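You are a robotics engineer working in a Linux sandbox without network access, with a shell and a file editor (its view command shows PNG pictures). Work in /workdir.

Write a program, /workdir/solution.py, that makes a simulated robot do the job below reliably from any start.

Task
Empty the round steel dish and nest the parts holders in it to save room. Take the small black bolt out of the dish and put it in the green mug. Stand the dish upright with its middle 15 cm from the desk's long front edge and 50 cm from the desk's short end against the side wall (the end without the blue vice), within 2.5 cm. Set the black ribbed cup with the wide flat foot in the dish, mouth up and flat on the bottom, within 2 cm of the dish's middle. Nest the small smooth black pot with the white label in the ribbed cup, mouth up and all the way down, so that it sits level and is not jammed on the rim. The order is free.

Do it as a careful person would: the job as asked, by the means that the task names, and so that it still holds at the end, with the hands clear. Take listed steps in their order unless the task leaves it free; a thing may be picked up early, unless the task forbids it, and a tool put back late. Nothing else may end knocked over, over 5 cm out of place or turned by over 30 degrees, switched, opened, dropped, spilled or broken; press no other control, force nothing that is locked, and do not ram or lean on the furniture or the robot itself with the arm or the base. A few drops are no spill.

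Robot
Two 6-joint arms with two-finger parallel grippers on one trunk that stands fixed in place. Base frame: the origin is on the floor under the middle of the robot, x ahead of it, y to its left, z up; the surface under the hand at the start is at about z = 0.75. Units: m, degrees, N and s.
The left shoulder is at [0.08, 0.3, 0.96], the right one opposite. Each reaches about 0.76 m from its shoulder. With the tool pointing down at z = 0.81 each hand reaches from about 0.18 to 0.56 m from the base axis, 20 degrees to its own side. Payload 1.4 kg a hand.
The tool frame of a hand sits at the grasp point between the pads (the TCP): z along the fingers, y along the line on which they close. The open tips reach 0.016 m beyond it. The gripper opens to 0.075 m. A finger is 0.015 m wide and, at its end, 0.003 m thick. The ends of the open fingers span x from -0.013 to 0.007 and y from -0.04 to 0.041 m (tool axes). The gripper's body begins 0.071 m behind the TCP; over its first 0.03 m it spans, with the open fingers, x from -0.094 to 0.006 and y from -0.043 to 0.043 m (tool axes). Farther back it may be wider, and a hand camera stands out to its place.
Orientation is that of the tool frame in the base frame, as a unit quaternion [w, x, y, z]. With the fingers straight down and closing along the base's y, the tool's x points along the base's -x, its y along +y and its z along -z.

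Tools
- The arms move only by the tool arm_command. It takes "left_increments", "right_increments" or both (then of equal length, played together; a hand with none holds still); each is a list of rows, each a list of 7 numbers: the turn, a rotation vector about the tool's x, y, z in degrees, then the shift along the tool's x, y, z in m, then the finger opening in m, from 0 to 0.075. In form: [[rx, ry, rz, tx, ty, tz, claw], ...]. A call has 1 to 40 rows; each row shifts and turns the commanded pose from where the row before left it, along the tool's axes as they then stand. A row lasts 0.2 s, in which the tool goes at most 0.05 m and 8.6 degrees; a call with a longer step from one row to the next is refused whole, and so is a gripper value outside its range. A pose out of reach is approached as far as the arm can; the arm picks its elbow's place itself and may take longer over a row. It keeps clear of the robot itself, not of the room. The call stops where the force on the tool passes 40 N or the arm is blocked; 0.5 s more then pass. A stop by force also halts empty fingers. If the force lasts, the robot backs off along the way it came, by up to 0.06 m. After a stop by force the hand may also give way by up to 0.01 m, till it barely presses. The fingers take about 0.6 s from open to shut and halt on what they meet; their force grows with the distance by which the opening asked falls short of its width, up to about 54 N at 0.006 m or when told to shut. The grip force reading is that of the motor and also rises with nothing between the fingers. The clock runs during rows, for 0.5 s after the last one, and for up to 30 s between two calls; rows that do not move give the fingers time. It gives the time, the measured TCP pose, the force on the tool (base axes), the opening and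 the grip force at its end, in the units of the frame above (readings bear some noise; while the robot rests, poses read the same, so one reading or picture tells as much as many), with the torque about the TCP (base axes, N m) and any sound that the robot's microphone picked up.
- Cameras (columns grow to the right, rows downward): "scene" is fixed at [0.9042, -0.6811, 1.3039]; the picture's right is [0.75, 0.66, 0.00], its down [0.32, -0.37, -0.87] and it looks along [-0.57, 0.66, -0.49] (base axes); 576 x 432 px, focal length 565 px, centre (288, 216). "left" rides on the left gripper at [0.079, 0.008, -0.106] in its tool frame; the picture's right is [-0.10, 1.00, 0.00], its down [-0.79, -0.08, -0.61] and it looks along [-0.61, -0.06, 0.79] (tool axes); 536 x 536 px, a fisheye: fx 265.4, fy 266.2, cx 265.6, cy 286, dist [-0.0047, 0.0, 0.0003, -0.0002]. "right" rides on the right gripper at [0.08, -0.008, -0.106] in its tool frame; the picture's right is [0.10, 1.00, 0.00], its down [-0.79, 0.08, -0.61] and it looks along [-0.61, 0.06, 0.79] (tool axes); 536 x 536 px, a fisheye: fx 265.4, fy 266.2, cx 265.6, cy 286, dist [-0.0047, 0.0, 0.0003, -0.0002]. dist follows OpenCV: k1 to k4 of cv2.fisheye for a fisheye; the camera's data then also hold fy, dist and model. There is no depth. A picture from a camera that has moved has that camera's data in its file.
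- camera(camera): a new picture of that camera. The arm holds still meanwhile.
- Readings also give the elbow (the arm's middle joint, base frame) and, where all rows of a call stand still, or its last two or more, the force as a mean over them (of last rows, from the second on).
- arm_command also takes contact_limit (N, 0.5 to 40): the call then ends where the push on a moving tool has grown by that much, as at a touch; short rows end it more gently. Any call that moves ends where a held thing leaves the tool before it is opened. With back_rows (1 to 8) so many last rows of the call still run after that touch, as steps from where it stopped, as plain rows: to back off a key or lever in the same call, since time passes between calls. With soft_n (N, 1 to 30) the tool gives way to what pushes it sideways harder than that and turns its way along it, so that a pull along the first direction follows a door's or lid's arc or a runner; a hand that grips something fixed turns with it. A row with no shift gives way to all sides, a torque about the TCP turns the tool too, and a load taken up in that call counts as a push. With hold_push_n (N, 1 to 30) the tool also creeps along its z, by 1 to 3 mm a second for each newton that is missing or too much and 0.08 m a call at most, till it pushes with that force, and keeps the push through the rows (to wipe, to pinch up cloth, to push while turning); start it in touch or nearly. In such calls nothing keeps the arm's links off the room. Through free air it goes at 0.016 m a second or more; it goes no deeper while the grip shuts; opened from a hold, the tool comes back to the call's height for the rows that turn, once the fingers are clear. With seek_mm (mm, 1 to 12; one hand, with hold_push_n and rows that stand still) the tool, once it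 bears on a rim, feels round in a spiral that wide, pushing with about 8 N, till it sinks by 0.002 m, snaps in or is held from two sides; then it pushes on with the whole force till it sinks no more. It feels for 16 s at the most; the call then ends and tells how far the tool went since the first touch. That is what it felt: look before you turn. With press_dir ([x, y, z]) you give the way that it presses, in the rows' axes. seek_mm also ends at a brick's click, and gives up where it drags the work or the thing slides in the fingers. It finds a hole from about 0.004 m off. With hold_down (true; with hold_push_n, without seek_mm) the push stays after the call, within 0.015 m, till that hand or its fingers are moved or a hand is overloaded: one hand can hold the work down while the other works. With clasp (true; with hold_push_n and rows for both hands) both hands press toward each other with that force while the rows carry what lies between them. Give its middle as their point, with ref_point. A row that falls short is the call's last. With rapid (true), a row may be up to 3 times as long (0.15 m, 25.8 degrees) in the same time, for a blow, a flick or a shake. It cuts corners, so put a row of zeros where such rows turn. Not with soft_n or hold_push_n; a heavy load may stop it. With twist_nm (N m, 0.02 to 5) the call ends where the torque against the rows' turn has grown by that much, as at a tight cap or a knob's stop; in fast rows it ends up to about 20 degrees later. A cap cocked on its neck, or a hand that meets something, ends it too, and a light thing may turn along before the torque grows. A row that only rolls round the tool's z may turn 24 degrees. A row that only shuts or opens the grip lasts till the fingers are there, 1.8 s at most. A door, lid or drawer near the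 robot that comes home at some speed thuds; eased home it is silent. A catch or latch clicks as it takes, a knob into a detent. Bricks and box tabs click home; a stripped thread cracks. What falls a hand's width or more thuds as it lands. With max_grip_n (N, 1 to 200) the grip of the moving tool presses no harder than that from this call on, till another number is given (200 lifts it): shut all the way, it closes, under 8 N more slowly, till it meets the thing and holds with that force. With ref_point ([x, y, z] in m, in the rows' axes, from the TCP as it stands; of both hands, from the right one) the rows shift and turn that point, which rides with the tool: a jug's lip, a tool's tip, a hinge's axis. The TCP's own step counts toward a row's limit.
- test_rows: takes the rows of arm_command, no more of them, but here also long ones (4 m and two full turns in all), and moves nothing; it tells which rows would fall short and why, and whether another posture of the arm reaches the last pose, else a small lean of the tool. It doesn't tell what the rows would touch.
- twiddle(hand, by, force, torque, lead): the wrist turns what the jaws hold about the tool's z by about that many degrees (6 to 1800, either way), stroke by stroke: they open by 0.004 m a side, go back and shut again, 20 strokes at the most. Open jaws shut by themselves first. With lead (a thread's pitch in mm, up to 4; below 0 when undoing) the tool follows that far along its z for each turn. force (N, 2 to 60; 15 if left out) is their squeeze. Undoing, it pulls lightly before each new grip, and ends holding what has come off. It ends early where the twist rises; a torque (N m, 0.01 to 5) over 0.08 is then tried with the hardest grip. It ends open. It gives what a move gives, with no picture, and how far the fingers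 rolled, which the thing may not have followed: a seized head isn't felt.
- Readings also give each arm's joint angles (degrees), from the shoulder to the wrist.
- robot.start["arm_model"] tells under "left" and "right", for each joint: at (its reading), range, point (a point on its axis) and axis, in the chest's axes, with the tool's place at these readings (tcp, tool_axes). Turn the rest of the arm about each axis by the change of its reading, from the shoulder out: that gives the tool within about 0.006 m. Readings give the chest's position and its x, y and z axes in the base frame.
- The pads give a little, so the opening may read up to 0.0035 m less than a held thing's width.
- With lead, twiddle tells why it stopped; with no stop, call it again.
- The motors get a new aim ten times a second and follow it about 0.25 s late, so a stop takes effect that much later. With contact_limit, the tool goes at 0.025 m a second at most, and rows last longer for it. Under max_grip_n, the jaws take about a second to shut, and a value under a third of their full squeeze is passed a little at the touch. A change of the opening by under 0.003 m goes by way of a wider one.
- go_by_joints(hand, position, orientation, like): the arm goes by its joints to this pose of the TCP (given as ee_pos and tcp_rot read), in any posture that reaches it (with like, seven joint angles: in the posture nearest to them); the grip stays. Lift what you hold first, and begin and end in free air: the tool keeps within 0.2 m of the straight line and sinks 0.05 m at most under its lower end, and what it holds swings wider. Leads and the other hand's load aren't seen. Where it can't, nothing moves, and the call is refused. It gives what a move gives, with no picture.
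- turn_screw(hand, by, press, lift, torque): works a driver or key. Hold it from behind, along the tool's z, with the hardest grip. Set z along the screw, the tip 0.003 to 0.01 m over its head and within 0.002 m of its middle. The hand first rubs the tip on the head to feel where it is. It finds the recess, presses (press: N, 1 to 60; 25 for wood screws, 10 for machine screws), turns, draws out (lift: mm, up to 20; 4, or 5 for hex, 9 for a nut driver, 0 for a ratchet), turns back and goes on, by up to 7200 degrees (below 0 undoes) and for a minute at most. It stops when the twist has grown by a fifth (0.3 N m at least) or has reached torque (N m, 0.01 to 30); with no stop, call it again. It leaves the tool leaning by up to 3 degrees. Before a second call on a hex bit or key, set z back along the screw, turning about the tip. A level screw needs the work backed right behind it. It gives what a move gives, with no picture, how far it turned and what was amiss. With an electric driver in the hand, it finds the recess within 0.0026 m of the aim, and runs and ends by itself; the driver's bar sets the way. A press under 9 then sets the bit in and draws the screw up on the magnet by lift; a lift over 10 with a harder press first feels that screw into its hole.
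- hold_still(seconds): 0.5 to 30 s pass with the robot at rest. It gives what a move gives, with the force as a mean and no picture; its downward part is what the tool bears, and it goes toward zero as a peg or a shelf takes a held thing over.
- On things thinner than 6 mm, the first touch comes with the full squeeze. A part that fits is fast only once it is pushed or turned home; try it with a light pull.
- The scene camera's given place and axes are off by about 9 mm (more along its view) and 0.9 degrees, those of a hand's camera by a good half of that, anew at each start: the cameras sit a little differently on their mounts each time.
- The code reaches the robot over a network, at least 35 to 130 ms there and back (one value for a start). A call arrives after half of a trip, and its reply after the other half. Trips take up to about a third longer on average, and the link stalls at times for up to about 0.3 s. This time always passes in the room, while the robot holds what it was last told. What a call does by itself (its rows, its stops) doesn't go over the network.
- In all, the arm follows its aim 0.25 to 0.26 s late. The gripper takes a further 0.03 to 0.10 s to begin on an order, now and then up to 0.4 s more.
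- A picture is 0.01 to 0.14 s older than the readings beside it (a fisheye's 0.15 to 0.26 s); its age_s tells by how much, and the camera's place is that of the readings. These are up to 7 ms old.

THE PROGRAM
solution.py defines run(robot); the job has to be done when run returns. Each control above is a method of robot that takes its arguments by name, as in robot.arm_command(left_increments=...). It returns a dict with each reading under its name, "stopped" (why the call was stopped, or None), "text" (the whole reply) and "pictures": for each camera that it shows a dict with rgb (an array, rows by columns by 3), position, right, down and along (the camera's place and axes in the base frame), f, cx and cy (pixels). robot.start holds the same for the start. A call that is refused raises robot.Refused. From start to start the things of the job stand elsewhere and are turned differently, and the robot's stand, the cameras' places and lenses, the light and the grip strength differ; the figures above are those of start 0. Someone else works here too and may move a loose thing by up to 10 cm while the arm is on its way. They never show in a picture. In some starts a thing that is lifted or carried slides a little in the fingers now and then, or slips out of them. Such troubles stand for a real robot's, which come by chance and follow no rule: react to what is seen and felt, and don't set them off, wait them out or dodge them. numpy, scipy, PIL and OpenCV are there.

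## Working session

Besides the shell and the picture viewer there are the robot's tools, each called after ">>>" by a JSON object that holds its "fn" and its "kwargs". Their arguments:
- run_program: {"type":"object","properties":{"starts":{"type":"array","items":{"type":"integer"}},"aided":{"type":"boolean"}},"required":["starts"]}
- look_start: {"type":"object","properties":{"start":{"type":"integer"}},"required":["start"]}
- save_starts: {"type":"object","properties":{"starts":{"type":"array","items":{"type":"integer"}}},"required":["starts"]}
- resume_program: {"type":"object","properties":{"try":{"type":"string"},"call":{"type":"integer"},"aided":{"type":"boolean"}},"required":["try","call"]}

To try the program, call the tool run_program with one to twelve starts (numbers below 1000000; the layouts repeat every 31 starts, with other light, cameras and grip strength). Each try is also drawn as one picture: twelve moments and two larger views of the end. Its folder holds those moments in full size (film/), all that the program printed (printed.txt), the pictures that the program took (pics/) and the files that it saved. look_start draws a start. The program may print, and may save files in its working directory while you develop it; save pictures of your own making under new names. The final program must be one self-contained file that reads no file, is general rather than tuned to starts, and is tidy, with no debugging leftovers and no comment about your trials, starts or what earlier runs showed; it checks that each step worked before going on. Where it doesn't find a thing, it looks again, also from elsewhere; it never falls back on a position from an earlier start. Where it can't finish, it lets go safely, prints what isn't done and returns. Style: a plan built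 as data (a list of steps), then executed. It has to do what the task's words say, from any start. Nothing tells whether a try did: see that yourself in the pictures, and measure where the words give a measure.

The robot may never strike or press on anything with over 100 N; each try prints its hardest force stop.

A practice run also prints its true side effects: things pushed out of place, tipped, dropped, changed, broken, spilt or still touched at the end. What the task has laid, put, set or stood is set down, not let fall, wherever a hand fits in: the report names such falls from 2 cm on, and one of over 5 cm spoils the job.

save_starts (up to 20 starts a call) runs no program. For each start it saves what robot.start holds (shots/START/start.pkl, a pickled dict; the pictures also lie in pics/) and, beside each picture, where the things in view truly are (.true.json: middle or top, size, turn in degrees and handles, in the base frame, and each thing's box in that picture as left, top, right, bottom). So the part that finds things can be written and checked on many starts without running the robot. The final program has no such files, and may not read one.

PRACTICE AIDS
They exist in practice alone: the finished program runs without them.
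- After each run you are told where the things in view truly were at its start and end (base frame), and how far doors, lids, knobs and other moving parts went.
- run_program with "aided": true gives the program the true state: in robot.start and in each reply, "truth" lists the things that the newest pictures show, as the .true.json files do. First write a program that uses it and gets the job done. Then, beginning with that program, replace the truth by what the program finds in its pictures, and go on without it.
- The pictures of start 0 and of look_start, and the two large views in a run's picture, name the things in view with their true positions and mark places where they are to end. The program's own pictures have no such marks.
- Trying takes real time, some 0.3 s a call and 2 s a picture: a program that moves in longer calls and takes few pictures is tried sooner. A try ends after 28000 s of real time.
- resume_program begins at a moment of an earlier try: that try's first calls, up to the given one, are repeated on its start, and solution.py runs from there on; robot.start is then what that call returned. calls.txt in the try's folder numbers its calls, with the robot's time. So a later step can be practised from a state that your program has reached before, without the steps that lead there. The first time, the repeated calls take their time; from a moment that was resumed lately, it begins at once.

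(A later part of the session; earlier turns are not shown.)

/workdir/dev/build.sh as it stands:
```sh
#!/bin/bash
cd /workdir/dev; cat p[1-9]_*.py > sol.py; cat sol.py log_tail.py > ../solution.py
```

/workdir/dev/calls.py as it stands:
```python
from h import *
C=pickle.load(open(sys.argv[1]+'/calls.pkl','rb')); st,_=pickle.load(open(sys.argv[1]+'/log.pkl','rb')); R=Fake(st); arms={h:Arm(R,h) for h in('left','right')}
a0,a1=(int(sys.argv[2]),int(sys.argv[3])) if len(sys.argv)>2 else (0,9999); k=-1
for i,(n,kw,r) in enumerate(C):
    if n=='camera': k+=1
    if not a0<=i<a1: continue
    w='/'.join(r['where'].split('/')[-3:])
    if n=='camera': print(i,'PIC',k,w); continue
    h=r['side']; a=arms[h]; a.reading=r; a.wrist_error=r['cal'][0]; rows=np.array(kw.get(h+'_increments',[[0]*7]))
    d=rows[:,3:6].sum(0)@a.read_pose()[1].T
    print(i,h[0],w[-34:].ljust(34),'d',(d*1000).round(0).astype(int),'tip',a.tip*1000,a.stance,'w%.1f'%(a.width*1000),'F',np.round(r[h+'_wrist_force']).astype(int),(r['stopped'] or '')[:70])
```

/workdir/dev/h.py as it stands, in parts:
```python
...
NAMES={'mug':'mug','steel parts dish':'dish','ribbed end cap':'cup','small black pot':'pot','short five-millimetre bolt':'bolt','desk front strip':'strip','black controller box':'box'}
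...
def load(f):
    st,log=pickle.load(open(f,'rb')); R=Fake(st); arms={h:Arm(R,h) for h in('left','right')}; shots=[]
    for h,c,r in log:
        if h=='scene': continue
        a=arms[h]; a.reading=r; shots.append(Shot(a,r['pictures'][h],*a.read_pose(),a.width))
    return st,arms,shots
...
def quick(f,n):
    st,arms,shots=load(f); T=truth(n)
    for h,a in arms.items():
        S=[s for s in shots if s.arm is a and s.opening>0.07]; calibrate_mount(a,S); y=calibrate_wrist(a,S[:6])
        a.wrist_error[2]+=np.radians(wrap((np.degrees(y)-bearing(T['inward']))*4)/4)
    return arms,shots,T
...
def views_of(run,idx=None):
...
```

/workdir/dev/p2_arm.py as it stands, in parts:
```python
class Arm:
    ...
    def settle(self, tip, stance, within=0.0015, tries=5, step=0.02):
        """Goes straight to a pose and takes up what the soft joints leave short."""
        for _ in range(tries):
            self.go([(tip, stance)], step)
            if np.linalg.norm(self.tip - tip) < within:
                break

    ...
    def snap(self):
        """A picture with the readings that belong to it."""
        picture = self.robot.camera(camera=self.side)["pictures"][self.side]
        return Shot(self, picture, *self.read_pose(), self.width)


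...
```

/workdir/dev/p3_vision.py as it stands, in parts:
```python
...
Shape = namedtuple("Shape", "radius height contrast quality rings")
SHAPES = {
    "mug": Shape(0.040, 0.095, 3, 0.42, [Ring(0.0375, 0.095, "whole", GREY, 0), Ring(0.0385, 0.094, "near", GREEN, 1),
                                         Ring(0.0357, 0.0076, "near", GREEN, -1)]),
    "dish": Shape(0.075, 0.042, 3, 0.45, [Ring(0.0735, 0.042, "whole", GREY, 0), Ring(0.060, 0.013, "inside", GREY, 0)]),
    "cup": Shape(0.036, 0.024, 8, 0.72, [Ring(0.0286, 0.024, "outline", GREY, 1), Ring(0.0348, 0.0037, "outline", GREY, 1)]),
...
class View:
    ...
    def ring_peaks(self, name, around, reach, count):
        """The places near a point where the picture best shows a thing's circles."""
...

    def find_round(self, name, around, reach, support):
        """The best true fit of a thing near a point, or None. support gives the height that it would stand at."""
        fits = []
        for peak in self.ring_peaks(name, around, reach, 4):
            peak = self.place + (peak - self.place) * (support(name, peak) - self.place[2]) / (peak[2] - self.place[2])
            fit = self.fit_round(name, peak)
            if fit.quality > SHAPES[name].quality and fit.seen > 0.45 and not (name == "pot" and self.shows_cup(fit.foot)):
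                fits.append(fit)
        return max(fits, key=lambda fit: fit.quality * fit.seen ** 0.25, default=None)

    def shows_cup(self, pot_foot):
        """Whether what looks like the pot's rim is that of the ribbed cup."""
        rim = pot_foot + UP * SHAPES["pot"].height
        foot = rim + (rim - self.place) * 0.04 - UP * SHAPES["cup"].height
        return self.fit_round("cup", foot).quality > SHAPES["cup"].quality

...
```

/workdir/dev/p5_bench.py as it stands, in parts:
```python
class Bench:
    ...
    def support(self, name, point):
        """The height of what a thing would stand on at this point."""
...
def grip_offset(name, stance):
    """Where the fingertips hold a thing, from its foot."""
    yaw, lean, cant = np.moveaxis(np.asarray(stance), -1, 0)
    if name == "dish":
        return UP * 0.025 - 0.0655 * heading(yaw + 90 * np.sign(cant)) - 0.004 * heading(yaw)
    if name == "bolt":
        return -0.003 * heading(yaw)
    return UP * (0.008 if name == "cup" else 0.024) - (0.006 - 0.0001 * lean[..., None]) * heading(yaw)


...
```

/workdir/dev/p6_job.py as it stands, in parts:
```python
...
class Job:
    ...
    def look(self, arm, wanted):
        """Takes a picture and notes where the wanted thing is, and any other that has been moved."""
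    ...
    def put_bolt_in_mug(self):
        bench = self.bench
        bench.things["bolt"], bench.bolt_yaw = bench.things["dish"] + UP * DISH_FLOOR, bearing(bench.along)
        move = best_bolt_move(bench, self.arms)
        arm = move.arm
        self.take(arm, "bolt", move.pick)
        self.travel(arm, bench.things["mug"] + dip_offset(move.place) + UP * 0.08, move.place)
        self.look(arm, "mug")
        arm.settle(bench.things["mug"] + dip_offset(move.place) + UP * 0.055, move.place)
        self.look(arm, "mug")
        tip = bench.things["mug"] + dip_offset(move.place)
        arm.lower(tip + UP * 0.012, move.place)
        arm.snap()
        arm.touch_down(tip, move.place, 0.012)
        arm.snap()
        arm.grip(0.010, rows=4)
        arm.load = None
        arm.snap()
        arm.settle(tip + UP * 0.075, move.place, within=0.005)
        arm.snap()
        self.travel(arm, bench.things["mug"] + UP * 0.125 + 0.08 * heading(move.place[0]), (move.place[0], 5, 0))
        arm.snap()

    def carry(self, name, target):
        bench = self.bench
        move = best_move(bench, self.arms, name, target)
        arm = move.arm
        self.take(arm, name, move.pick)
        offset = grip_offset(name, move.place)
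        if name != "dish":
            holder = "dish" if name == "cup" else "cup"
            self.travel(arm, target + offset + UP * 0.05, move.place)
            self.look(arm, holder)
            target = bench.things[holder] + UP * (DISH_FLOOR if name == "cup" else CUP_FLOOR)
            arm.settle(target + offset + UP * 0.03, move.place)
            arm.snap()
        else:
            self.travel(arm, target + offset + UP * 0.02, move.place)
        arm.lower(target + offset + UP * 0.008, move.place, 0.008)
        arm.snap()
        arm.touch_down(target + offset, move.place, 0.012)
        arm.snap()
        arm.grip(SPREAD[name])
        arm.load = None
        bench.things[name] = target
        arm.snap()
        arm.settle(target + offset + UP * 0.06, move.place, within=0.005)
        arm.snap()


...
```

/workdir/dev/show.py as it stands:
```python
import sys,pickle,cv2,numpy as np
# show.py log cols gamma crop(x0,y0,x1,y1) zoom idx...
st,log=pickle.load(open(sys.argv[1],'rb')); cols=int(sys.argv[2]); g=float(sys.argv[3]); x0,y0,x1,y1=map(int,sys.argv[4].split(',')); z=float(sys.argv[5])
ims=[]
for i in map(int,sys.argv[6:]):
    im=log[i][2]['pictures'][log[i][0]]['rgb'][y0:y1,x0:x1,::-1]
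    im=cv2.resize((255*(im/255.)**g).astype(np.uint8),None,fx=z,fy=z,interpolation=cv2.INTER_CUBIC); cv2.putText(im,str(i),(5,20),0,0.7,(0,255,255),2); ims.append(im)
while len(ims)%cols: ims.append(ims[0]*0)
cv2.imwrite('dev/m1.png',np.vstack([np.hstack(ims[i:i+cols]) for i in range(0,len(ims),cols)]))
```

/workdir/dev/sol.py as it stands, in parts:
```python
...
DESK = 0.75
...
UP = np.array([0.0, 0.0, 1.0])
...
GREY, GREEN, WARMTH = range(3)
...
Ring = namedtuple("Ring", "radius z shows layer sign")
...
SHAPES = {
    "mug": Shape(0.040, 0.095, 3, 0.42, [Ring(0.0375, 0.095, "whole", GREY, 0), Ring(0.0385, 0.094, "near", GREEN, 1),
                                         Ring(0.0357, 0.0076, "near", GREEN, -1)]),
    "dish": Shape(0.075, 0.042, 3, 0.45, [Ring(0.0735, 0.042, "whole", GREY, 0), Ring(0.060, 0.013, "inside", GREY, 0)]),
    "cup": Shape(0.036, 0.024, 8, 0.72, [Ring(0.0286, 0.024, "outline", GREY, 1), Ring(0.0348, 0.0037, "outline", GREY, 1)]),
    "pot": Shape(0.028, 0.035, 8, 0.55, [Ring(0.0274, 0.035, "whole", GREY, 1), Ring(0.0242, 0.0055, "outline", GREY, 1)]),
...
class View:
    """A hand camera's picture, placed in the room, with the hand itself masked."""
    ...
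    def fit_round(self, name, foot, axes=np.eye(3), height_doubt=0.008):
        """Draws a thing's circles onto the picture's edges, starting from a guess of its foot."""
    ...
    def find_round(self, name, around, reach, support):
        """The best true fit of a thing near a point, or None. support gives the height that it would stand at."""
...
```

View /workdir/dev/m1.png

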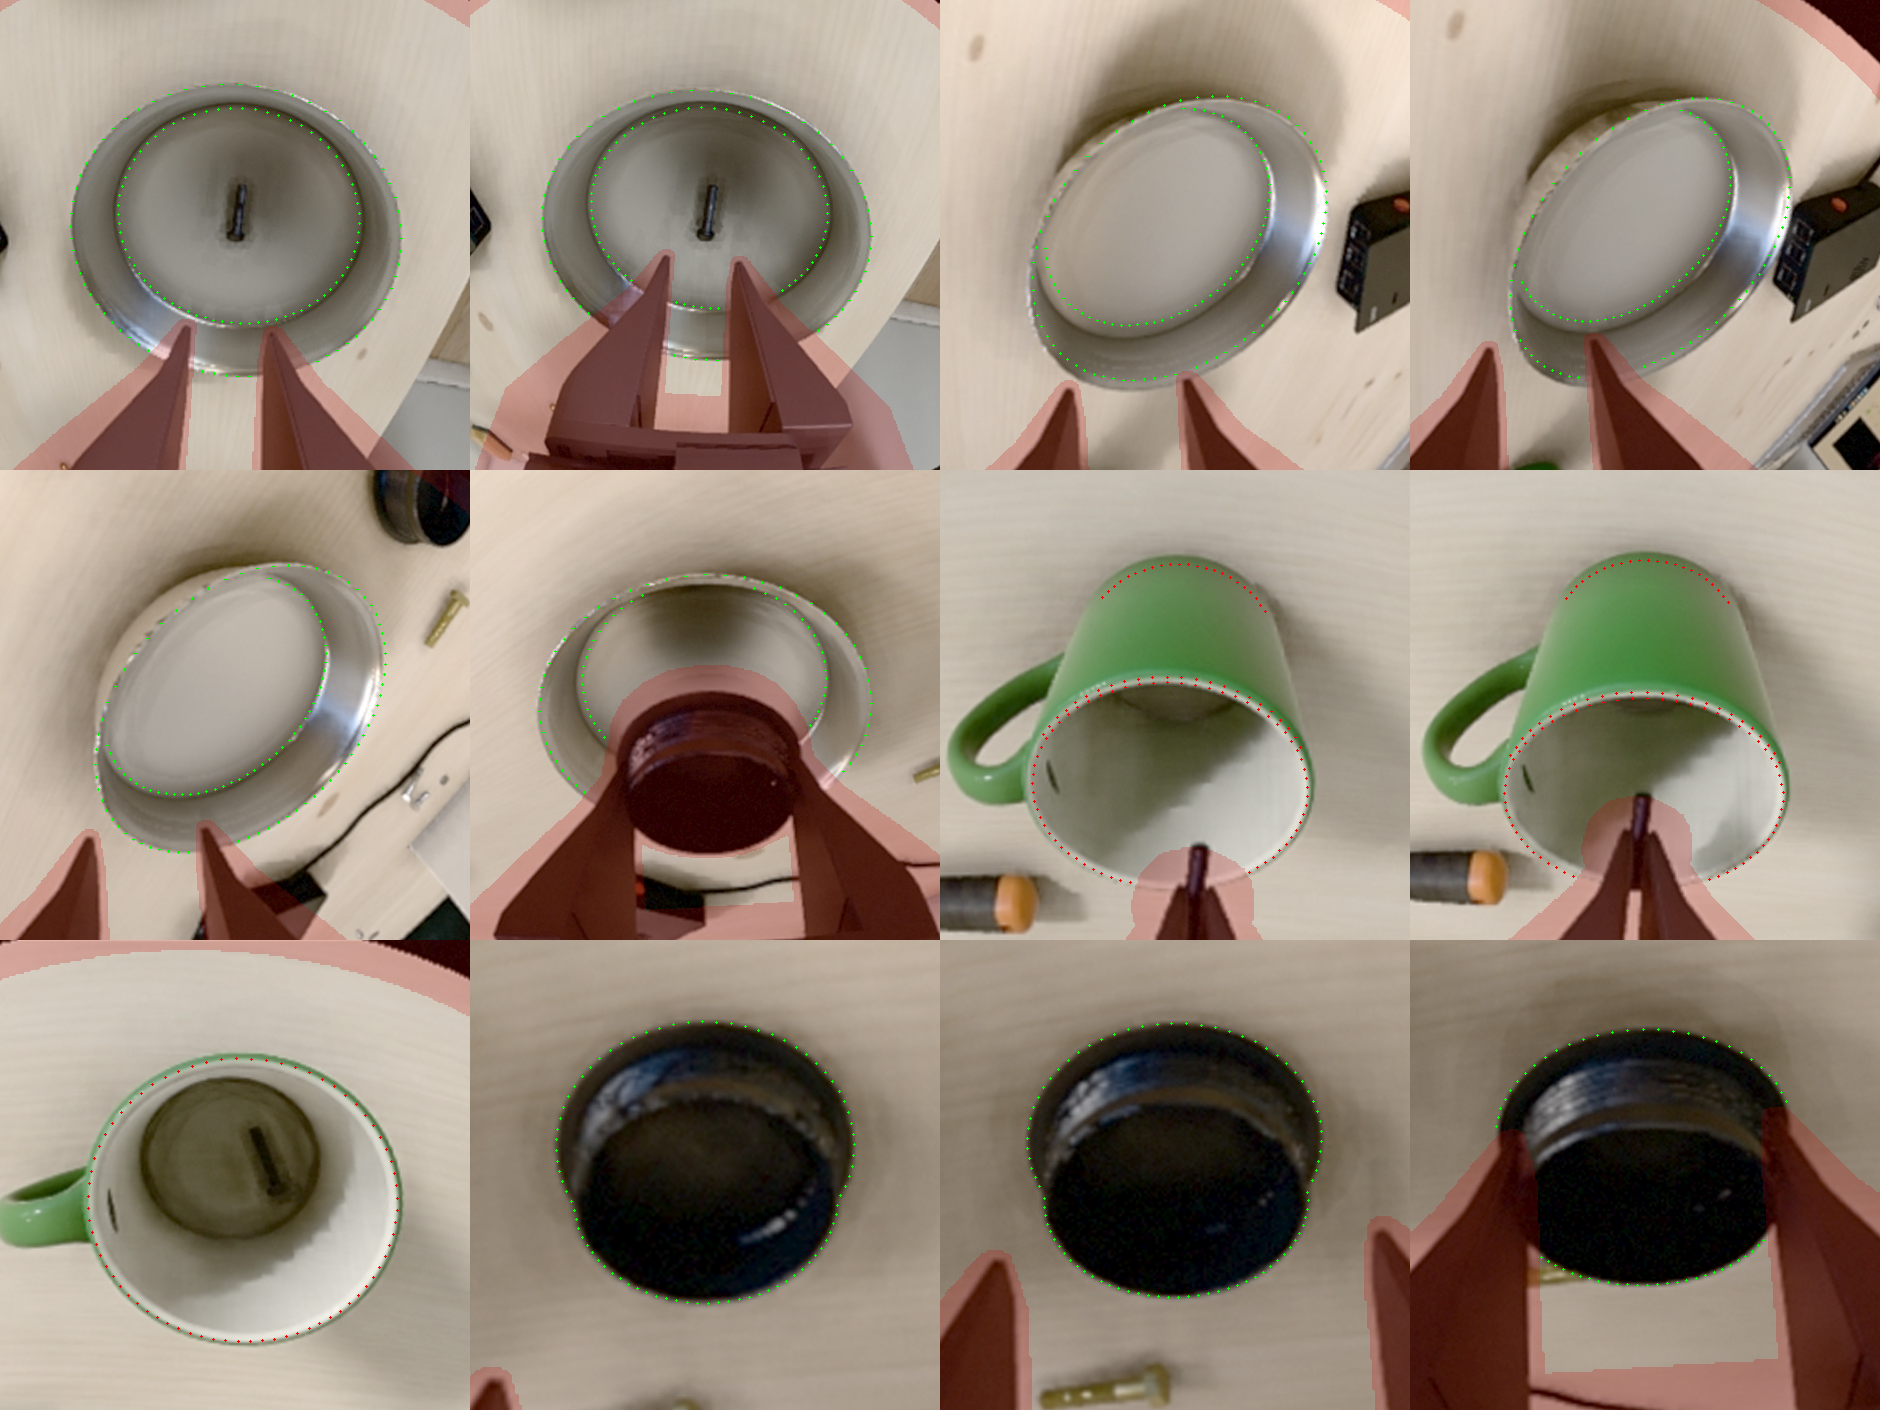

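```bash
cd /workdir && cat > dev/t7.py <<'EOF'
from h import *
import sol
V=views_of('runs/009_start0'); D={'dish':[(V[i],V[i].T['dish']) for i in (7,8,9,11,19,20,21,26,27,33)],'mug':[(V[i],V[13].r['things']['mug']) for i in (12,13,17,18)]}
for n in (3,4,6,8,10,20):
    arms,shots,T=quick(f'runs/008_start{n}/log.pkl',n)
    for s in shots:
        v=View(s)
        for name in D:
            f=v.find_round(name,T[name],0.03,lambda n,p:DESK)
            if f and f.seen>.8 and np.linalg.norm(v.place-f.foot)<.46: D[name].append((v,f.foot*[1,1,0]+UP*DESK))
def best(v,name,c):
    ray=(c-v.place)/(v.place[2]-c[2])
    c=v.fit_round(name,c,height_doubt=.002).foot
    return max((v.fit_round(name,c+ray*d) for d in(-.005,0,.005)),key=lambda f:f.quality)
def score(name,rings):
    SHAPES[name]=SHAPES[name]._replace(rings=rings); F=[best(v,name,c) for v,c in D[name]]; k=10 if name=='dish' else 4
    q=np.array([f.quality for f in F]); z=np.array([f.foot[2]-DESK for f in F])*1000
    return 'close %.3f far %.3f  z %.1f+-%.1f | %.1f+-%.1f'%(q[:k].mean(),q[k:].mean(),z[:k].mean(),z[:k].std(),z[k:].mean(),z[k:].std())
print({k:len(v) for k,v in D.items()})
for r0 in(.0735,.0742):
  for r1,z1 in((.060,.013),(.0612,.013),(.0624,.013),(.060,.010),(.0612,.010),(.0612,.016)):
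    print(r0,r1,z1,score('dish',[Ring(r0,.042,'whole',GREY,0),Ring(r1,z1,'inside',GREY,0)]))
for r1,z1 in((.0357,.0076),(.0375,.0076),(.0385,.0076),(.0357,.004),(.0375,.004)):
  for r2 in(.0385,.0378):
    print(r1,z1,r2,score('mug',[Ring(.0375,.095,'whole',GREY,0),Ring(r2,.094,'near',GREEN,1),Ring(r1,z1,'near',GREEN,-1)]))
EOF
time python3 dev/t7.py
```

```text
{'dish': 16, 'mug': 5}
0.0735 0.06 0.013 close 0.647 far 0.637  z 2.7+-2.5 | 5.4+-1.3
0.0735 0.0612 0.013 close 0.725 far 0.738  z 2.2+-2.2 | 4.5+-1.5
0.0735 0.0624 0.013 close 0.695 far 0.758  z 2.0+-2.0 | 2.1+-1.6
0.0735 0.06 0.01 close 0.564 far 0.629  z 2.3+-2.4 | 4.3+-1.4
0.0735 0.0612 0.01 close 0.577 far 0.665  z 2.2+-2.4 | 3.8+-1.7
0.0735 0.0612 0.016 close 0.650 far 0.810  z 1.6+-1.8 | 4.2+-1.7
0.0742 0.06 0.013 close 0.609 far 0.571  z 1.8+-2.6 | 3.0+-1.3
0.0742 0.0612 0.013 close 0.702 far 0.696  z 1.5+-2.3 | 2.2+-2.0
0.0742 0.0624 0.013 close 0.691 far 0.774  z 0.8+-1.9 | 0.3+-1.5
0.0742 0.06 0.01 close 0.560 far 0.588  z 1.3+-2.4 | 2.6+-1.7
0.0742 0.0612 0.01 close 0.550 far 0.662  z 1.4+-2.5 | 1.2+-1.6
0.0742 0.0612 0.016 close 0.665 far 0.764  z 0.8+-1.8 | 2.0+-2.2
0.0357 0.0076 0.0385 close 0.674 far 0.593  z 0.4+-0.8 | -4.1+-0.0
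0.0357 0.0076 0.0378 close 0.702 far 0.653  z 0.8+-0.8 | -3.3+-0.0
0.0375 0.0076 0.0385 close 0.752 far 0.680  z 0.5+-0.6 | -4.5+-0.0
0.0375 0.0076 0.0378 close 0.784 far 0.739  z 0.7+-0.6 | -3.6+-0.0
0.0385 0.0076 0.0385 close 0.766 far 0.705  z -0.0+-0.2 | -5.4+-0.0
0.0385 0.0076 0.0378 close 0.759 far 0.731  z -1.0+-1.0 | -4.4+-0.0
0.0357 0.004 0.0385 close 0.715 far 0.657  z 0.6+-0.9 | -3.5+-0.0
0.0357 0.004 0.0378 close 0.768 far 0.716  z 0.9+-0.8 | -0.9+-0.0
0.0375 0.004 0.0385 close 0.770 far 0.725  z -0.1+-0.1 | -5.5+-0.0
0.0375 0.004 0.0378 close 0.752 far 0.739  z -1.1+-1.0 | -4.7+-0.0
real	0m21.627s
user	0m17.889s
sys	0m2.199s
```

```bash
cd /workdir && python3 - <<'EOF'
p='dev/p3_vision.py'; s=open(p).read()
s=s.replace('Ring(0.0385, 0.094, "near"','Ring(0.0378, 0.094, "near"').replace('Ring(0.0357, 0.0076','Ring(0.0375, 0.0076').replace('Ring(0.0735, 0.042, "whole", GREY, 0), Ring(0.060, 0.013','Ring(0.074, 0.042, "whole", GREY, 0), Ring(0.062, 0.014')
s=s.replace('Shape(0.040, 0.095, 3, 0.42','Shape(0.040, 0.095, 3, 0.45').replace('Shape(0.075, 0.042, 3, 0.45','Shape(0.075, 0.042, 3, 0.5')
a=s.index('    def find_round'); b=s.index('    def shows_cup')
s=s[:a]+'''    def slide(self, point, z):
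        """The point at another height that shows at the same pixel."""
        return self.place + (point - self.place) * (z - self.place[2]) / (point[2] - self.place[2])

    def find_round(self, name, around, reach, support):
        """The best true fit of a thing near a point, or None. support gives the height that it would stand at."""
        fits = []
        for peak in [around, *self.ring_peaks(name, around, reach, 4)]:
            fit = self.fit_round(name, self.slide(peak, support(name, peak)))
            if fit.quality > 0.6 * SHAPES[name].quality and fit.seen > 0.4:
                fits += [self.fit_round(name, self.slide(fit.foot, support(name, peak) + dz)) for dz in (-0.006, 0, 0.006)]
        fits = [fit for fit in fits if fit.quality > SHAPES[name].quality and fit.seen > 0.45]
        fits.sort(key=lambda fit: -fit.quality * fit.seen ** 0.25)
        return next((fit for fit in fits if name != "pot" or not self.shows_cup(fit.foot)), None)

'''+s[b:]
open(p,'w').write(s)
p='dev/p5_bench.py'; s=open(p).read()
s=s.replace("UP * 0.025 - 0.0655 *","UP * 0.019 - 0.0635 *")
open(p,'w').write(s)
p='dev/p6_job.py'; s=open(p).read()
s=s.replace("(move.place[0], 5, 0))","(move.place[0], 20, 0))")
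s=s.replace('''        arm.settle(target + offset + UP * 0.06, move.place, within=0.005)
        arm.snap()
''','''        arm.settle(target + offset + UP * 0.06, move.place, within=0.005)
        self.look(arm, "dish" if name == "pot" else name)
''')
open(p,'w').write(s)
EOF
dev/build.sh
```

```text
(no output)
```

>>> {"fn": "run_program", "kwargs": {"starts": [0,3], "aided": true}}

```text
start 0: the program crashed; ended at 142 s after 150 calls; force stops 0; side effects: none; picture: runs/010_start0/film.png
truly, at the start (base frame, m): short five-millimetre bolt middle [0.51, -0.091, 0.767], turned -90.0 degrees; mug middle [0.502, -0.349, 0.797], turned -79.0 degrees; steel parts dish middle [0.51, -0.08, 0.771], turned -90.0 degrees; desk front strip top [0.495, -0.55, 0.75], turned -90.0 degrees; ribbed end cap middle [0.563, 0.26, 0.762], turned 111.0 degrees; small black pot middle [0.405, 0.206, 0.767], turned -80.0 degrees; medium eight-millimetre bolt middle [0.658, 0.223, 0.755], turned -80.0 degrees; cross screwdriver middle [0.665, -0.5, 0.765], turned -82.0 degrees; long eight-millimetre bolt middle [0.651, 0.513, 0.755], turned -100.0 degrees; short eight-millimetre bolt middle [0.716, 0.499, 0.755], turned -60.0 degrees; vented controller lid middle [0.709, -0.072, 0.784], turned -61.0 degrees; black controller box middle [0.716, -0.069, 0.766], turned -69.0 degrees; yellow bolt middle [0.665, -0.64, 0.768], turned -78.0 degrees; yellow nut middle [0.665, -0.64, 0.764], turned -78.0 degrees
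truly, at the end (base frame, m): mug middle [0.502, -0.349, 0.797], turned -79.0 degrees; steel parts dish middle [0.517, 0.097, 0.771], turned -73.0 degrees; desk front strip top [0.495, -0.55, 0.75], turned -90.0 degrees; ribbed end cap middle [0.516, 0.096, 0.776], turned 90.0 degrees; small black pot middle [0.405, 0.206, 0.767], turned -80.0 degrees; medium eight-millimetre bolt middle [0.658, 0.223, 0.755], turned -80.0 degrees; vented controller lid middle [0.709, -0.072, 0.784], turned -61.0 degrees; black controller box middle [0.716, -0.069, 0.766], turned -69.0 degrees; long six-millimetre bolt middle [0.795, 0.113, 0.754], turned 110.0 degrees; black controller box cord middle [0.817, 0.178, 0.764]; controller plug middle [0.918, 0.3, 0.88], turned -90.0 degrees
truly, parts that move: controller power button slides from 0 (shut) to 2 (open) mm: -0 at the start, -0 to -0 on the way, -0 at the end
Traceback (most recent call last):
  File "solution.py", line 901, in run
    try: _run(LOG)
         ~~~~^^^^^
  File "solution.py", line 870, in run
    job.carry("cup", job.bench.things["dish"] + UP * DISH_FLOOR)
    ~~~~~~~~~^^^^^^^^^^^^^^^^^^^^^^^^^^^^^^^^^^^^^^^^^^^^^^^^^^^
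  File "solution.py", line 862, in carry
    self.look(arm, "dish" if name == "pot" else name)
    ~~~~~~~~~^^^^^^^^^^^^^^^^^^^^^^^^^^^^^^^^^^^^^^^^
  File "solution.py", line 787, in look
    raise Setback(f"the {wanted} was not seen")
<run_path>.Setback: the cup was not seen

start 3: the program crashed; ended at 153 s after 162 calls; force stops 0; side effects: mug was pushed out of place; picture: runs/010_start3/film.png
truly, at the start (base frame, m): short five-millimetre bolt middle [0.56, -0.041, 0.767], turned -90.0 degrees; mug middle [0.476, -0.192, 0.797], turned 126.0 degrees; steel parts dish middle [0.56, -0.03, 0.771], turned -90.0 degrees; desk front strip top [0.545, -0.5, 0.75], turned -90.0 degrees; ribbed end cap middle [0.599, 0.308, 0.762], turned -113.0 degrees; small black pot middle [0.476, 0.397, 0.767], turned 121.0 degrees; medium eight-millimetre bolt middle [0.708, 0.273, 0.755], turned -80.0 degrees; cross screwdriver middle [0.715, -0.45, 0.765], turned -82.0 degrees; long eight-millimetre bolt middle [0.701, 0.563, 0.755], turned -100.0 degrees; yellow bolt middle [0.715, -0.59, 0.768], turned -78.0 degrees; yellow nut middle [0.715, -0.59, 0.764], turned -78.0 degrees
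truly, at the end (base frame, m): short five-millimetre bolt middle [0.59, 0.12, 0.768], turned -78.0 degrees; mug middle [0.444, -0.241, 0.797], turned 136.0 degrees; steel parts dish middle [0.57, 0.141, 0.771], turned -76.0 degrees; desk front strip top [0.545, -0.5, 0.75], turned -90.0 degrees; ribbed end cap middle [0.578, 0.139, 0.782], turned -133.0 degrees; small black pot middle [0.476, 0.397, 0.767], turned 121.0 degrees; medium eight-millimetre bolt middle [0.708, 0.273, 0.755], turned -80.0 degrees; vented controller lid middle [0.759, -0.022, 0.784], turned -61.0 degrees; black controller box middle [0.766, -0.019, 0.766], turned -69.0 degrees; black controller box cord middle [0.867, 0.228, 0.764]; controller plug middle [0.968, 0.35, 0.88], turned -90.0 degrees
truly, parts that move: controller power button slides from 0 (shut) to 2 (open) mm: -0 at the start, -0 to -0 on the way, -0 at the end
Traceback (most recent call last):
  File "solution.py", line 901, in run
    try: _run(LOG)
         ~~~~^^^^^
  File "solution.py", line 870, in run
    job.carry("cup", job.bench.things["dish"] + UP * DISH_FLOOR)
    ~~~~~~~~~^^^^^^^^^^^^^^^^^^^^^^^^^^^^^^^^^^^^^^^^^^^^^^^^^^^
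  File "solution.py", line 862, in carry
    self.look(arm, "dish" if name == "pot" else name)
    ~~~~~~~~~^^^^^^^^^^^^^^^^^^^^^^^^^^^^^^^^^^^^^^^^
  File "solution.py", line 787, in look
    raise Setback(f"the {wanted} was not seen")
<run_path>.Setback: the cup was not seen
```

```bash
cd /workdir && python3 dev/calls.py runs/010_start3 26 72; cat > dev/tr.py <<'EOF'
from h import *
st,log=pickle.load(open(sys.argv[1]+'/log.pkl','rb')); last={}
for i,(c,k,r) in enumerate(log):
    o=[]
    for t in r.get('truth',[]):
        n=NAMES.get(t['name'])
        if n in('bolt','mug','dish','cup','pot') and last.get(n)!=(t['centre'],t['tilt']):
            last[n]=(t['centre'],t['tilt']); o.append(f"{n} {np.round(np.array(t['centre'])*1000).astype(int)} t{t['tilt']}")
    if o and i>=int(sys.argv[2]): print(i,k,r['where'][-25:],'; '.join(o))
EOF
python3 dev/tr.py runs/010_start3 7; python3 dev/tr.py runs/010_start0 19;  python3 dev/show.py runs/010_start3/log.pkl 6 0.65 90,50,450,410 0.88 7 8 9 10 11 12 13 14 15 16 17 18 22 24 33 34 37 38
```

```text
26 PIC 6 survey
27 r put_bolt_in_mug/take/grip          d [0 0 0] tip [ 260.3 -270.4 1010. ] [11.3  3.5 -1.7] w26.4 F [3 0 1] 
28 r put_bolt_in_mug/take/travel        d [  71  380 -105] tip [553.2 -37.2 855.7] [ 89.4  15.1 -15.8] w26.4 F [ 1 -1  2] 
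29 r take/travel/settle                 d [  2   3 -15] tip [554.3 -33.9 837.3] [ 89.6  14.6 -14.4] w26.4 F [-7 -4  0] 
30 PIC 7 put_bolt_in_mug/take/look
31 r put_bolt_in_mug/take/settle        d [  4 -18 -37] tip [555.9 -47.8 795.5] [ 89.8  14.5 -14.3] w26.4 F [1 1 0] 
32 r put_bolt_in_mug/take/settle        d [ 3 -4  5] tip [559.1 -52.3 794.4] [ 89.9  14.9 -14.4] w26.4 F [ 8  4 -1] 
33 r put_bolt_in_mug/take/settle        d [0 1 6] tip [558.6 -52.1 800.8] [ 89.8  15.2 -15.1] w26.4 F [11  6 -1] 
34 PIC 8 put_bolt_in_mug/take/look
35 r take/lower/settle                  d [  2  -2 -12] tip [561.  -52.8 795.6] [ 89.8  15.4 -15.8] w26.4 F [-8 -4  0] 
36 r take/lower/settle                  d [ -1  -2 -12] tip [563.1 -54.  791.1] [ 89.4  15.4 -15.6] w26.4 F [-11  -4   1] 
37 r take/lower/settle                  d [ -3  -1 -12] tip [560.6 -54.7 778.9] [ 89.8  15.  -14.9] w26.4 F [-7 -3  1] 
38 r take/lower/settle                  d [ 0  0 -5] tip [561.6 -54.6 776.5] [ 89.7  15.1 -15.2] w26.4 F [-1  1  2] 
39 r take/lower/settle                  d [-1  0 -3] tip [559.7 -55.2 772.5] [ 89.6  15.1 -15.1] w26.4 F [1 0 2] 
40 r put_bolt_in_mug/take/touch_down    d [  0   0 -19] tip [555.1 -57.7 769.1] [ 89.9  14.4 -13.9] w26.4 F [-6 -3  0] stopped in row 2 (right hand): the force on the tool changed by as muc
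41 PIC 9 put_bolt_in_mug/take
42 r put_bolt_in_mug/take/grip          d [0 0 0] tip [555.3 -58.  769.3] [ 89.9  14.4 -13.9] w0.1 F [-1 -1  0] 
43 PIC 10 put_bolt_in_mug/take
44 r put_bolt_in_mug/take/settle        d [-1  0 25] tip [557.3 -57.3 790.6] [ 89.6  15.  -15.3] w0.1 F [ 5  2 -2] 
45 PIC 11 put_bolt_in_mug/take
46 r put_bolt_in_mug/travel/settle      d [ 2  1 72] tip [553.8 -58.7 853.7] [ 89.9  14.2 -13.9] w0.1 F [ 0  0 -3] 
47 r put_bolt_in_mug/travel/settle      d [3 1 9] tip [558.7 -56.3 871.1] [ 89.6  15.3 -16.1] w0.1 F [-4 -3 -3] 
48 r put_bolt_in_mug/travel/settle      d [-1 -1 -8] tip [558.  -56.8 868.3] [ 89.6  15.3 -16. ] w0.1 F [5 2 1] 
49 r put_bolt_in_mug/travel             d [  2 -36  10] tip [550.4 -69.5 859.9] [63.6 16.5 -9.6] w0.1 F [ 3  2 -1] 
50 r put_bolt_in_mug/travel/settle      d [-14 -24  15] tip [551.5 -94.2 881.5] [10.  21.5 -0.1] w0.1 F [7 4 0] 
51 r put_bolt_in_mug/travel/settle      d [-3 -1 -5] tip [545.2 -97.4 869.6] [ 9.9 18.7 -0.3] w0.1 F [ 5  2 -2] 
52 r put_bolt_in_mug/travel/settle      d [2 2 7] tip [552.2 -93.4 890.5] [10.  22.   0.4] w0.1 F [ 0 -1  0] 
53 PIC 12 put_bolt_in_mug/look
54 r put_bolt_in_mug/settle             d [ -60 -116  -37] tip [ 489.4 -205.4  837.7] [10.2 18.2  0.8] w0.1 F [ 2  2 -2] 
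55 r put_bolt_in_mug/settle             d [ 4 -4 14] tip [ 486.5 -213.4  848.4] [10.2 18.4 -0.4] w0.1 F [ 2  1 -2] 
56 r put_bolt_in_mug/settle             d [7 4 3] tip [ 498.4 -211.   854.6] [10.1 20.8 -0.6] w0.1 F [ 0  0 -1] 
57 r put_bolt_in_mug/settle             d [-4  1 -3] tip [ 498.  -210.2  854.6] [10.3 20.8 -0.5] w0.1 F [9 1 1] 
58 r put_bolt_in_mug/settle             d [-4  1 -3] tip [ 493.8 -210.1  852. ] [ 9.7 20.3  0.1] w0.1 F [9 2 0] 
59 PIC 13 put_bolt_in_mug/look
60 r put_bolt_in_mug/lower/settle       d [-16 -43 -12] tip [ 477.1 -250.5  838.9] [10.  19.4  0. ] w0.1 F [ 6  2 -1] 
61 r put_bolt_in_mug/lower/settle       d [  1  -2 -12] tip [ 480.3 -252.4  832.6] [10.2 20.7  0.1] w0.1 F [6 1 2] 
62 r put_bolt_in_mug/lower/settle       d [ -2   0 -12] tip [ 479.3 -252.3  825.4] [10.2 20.8  0.1] w0.1 F [-3  0  1] 
63 r put_bolt_in_mug/lower/settle       d [ -1   0 -12] tip [ 478.5 -251.2  811.8] [10.4 20.1  0.1] w0.1 F [-4 -2  2] 
64 r put_bolt_in_mug/lower/settle       d [ 0 -1 -7] tip [ 478.4 -253.1  805.9] [ 9.9 20.2 -0.1] w0.1 F [0 0 2] 
65 PIC 14 put_bolt_in_mug
66 r put_bolt_in_mug/touch_down         d [  0   0 -25] tip [ 477.7 -253.   780.7] [10.1 20.1 -0.1] w0.1 F [0 0 1] 
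67 PIC 15 put_bolt_in_mug
68 r put_bolt_in_mug/grip               d [0 0 0] tip [ 477.7 -253.   780.2] [10.2 19.8  0.1] w5.6 F [-1  0  2] 
69 PIC 16 put_bolt_in_mug
70 r put_bolt_in_mug/settle             d [ 6  1 88] tip [ 467.1 -254.2  846. ] [ 9.9 16.5  0.2] w5.6 F [-1  0 -5] 
71 r put_bolt_in_mug/settle             d [ 9  1 23] tip [ 482.5 -253.2  877. ] [ 9.8 21.4 -0.2] w9.9 F [-5 -1 -2] 
13 59 put_bolt_in_mug/look mug [ 467 -240  797] t0
16 69 put_bolt_in_mug mug [ 466 -240  797] t0
17 74 put_bolt_in_mug mug [ 444 -241  797] t0
22 97 carry/take bolt [561 -52 769] t6; dish [561 -35 774] t4
23 101 carry/take bolt [566 -53 783] t5; dish [559 -31 787] t2
24 108 carry bolt [585 124 774] t5; dish [571 142 778] t2
25 110 carry bolt [584 122 768] t5; dish [570 140 772] t2
26 112 carry bolt [584 122 767] t3; dish [570 141 771] t0
31 133 carry/take cup [599 307 762] t0
32 137 carry/take cup [602 308 790] t1
33 141 carry/look cup [572 145 829] t0
34 147 carry cup [572 139 799] t0
35 154 carry bolt [585 122 768] t2; cup [574 140 784] t0
36 156 carry bolt [590 120 768] t1; cup [579 138 784] t2
37 158 carry cup [578 139 782] t12
22 91 carry/take dish [509 -83 774] t5
23 95 carry/take dish [505 -83 795] t4
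24 102 carry dish [524  96 783] t5
25 104 carry dish [516  96 774] t3
26 106 carry dish [517  97 771] t0
31 126 carry/take cup [563 259 762] t0
32 129 carry/take cup [563 259 790] t0
33 133 carry/look cup [516  97 829] t0
34 137 carry cup [518  94 806] t0
35 142 carry cup [517  95 783] t1
36 144 carry cup [516  95 780] t1
37 146 carry cup [516  96 776] t0
```

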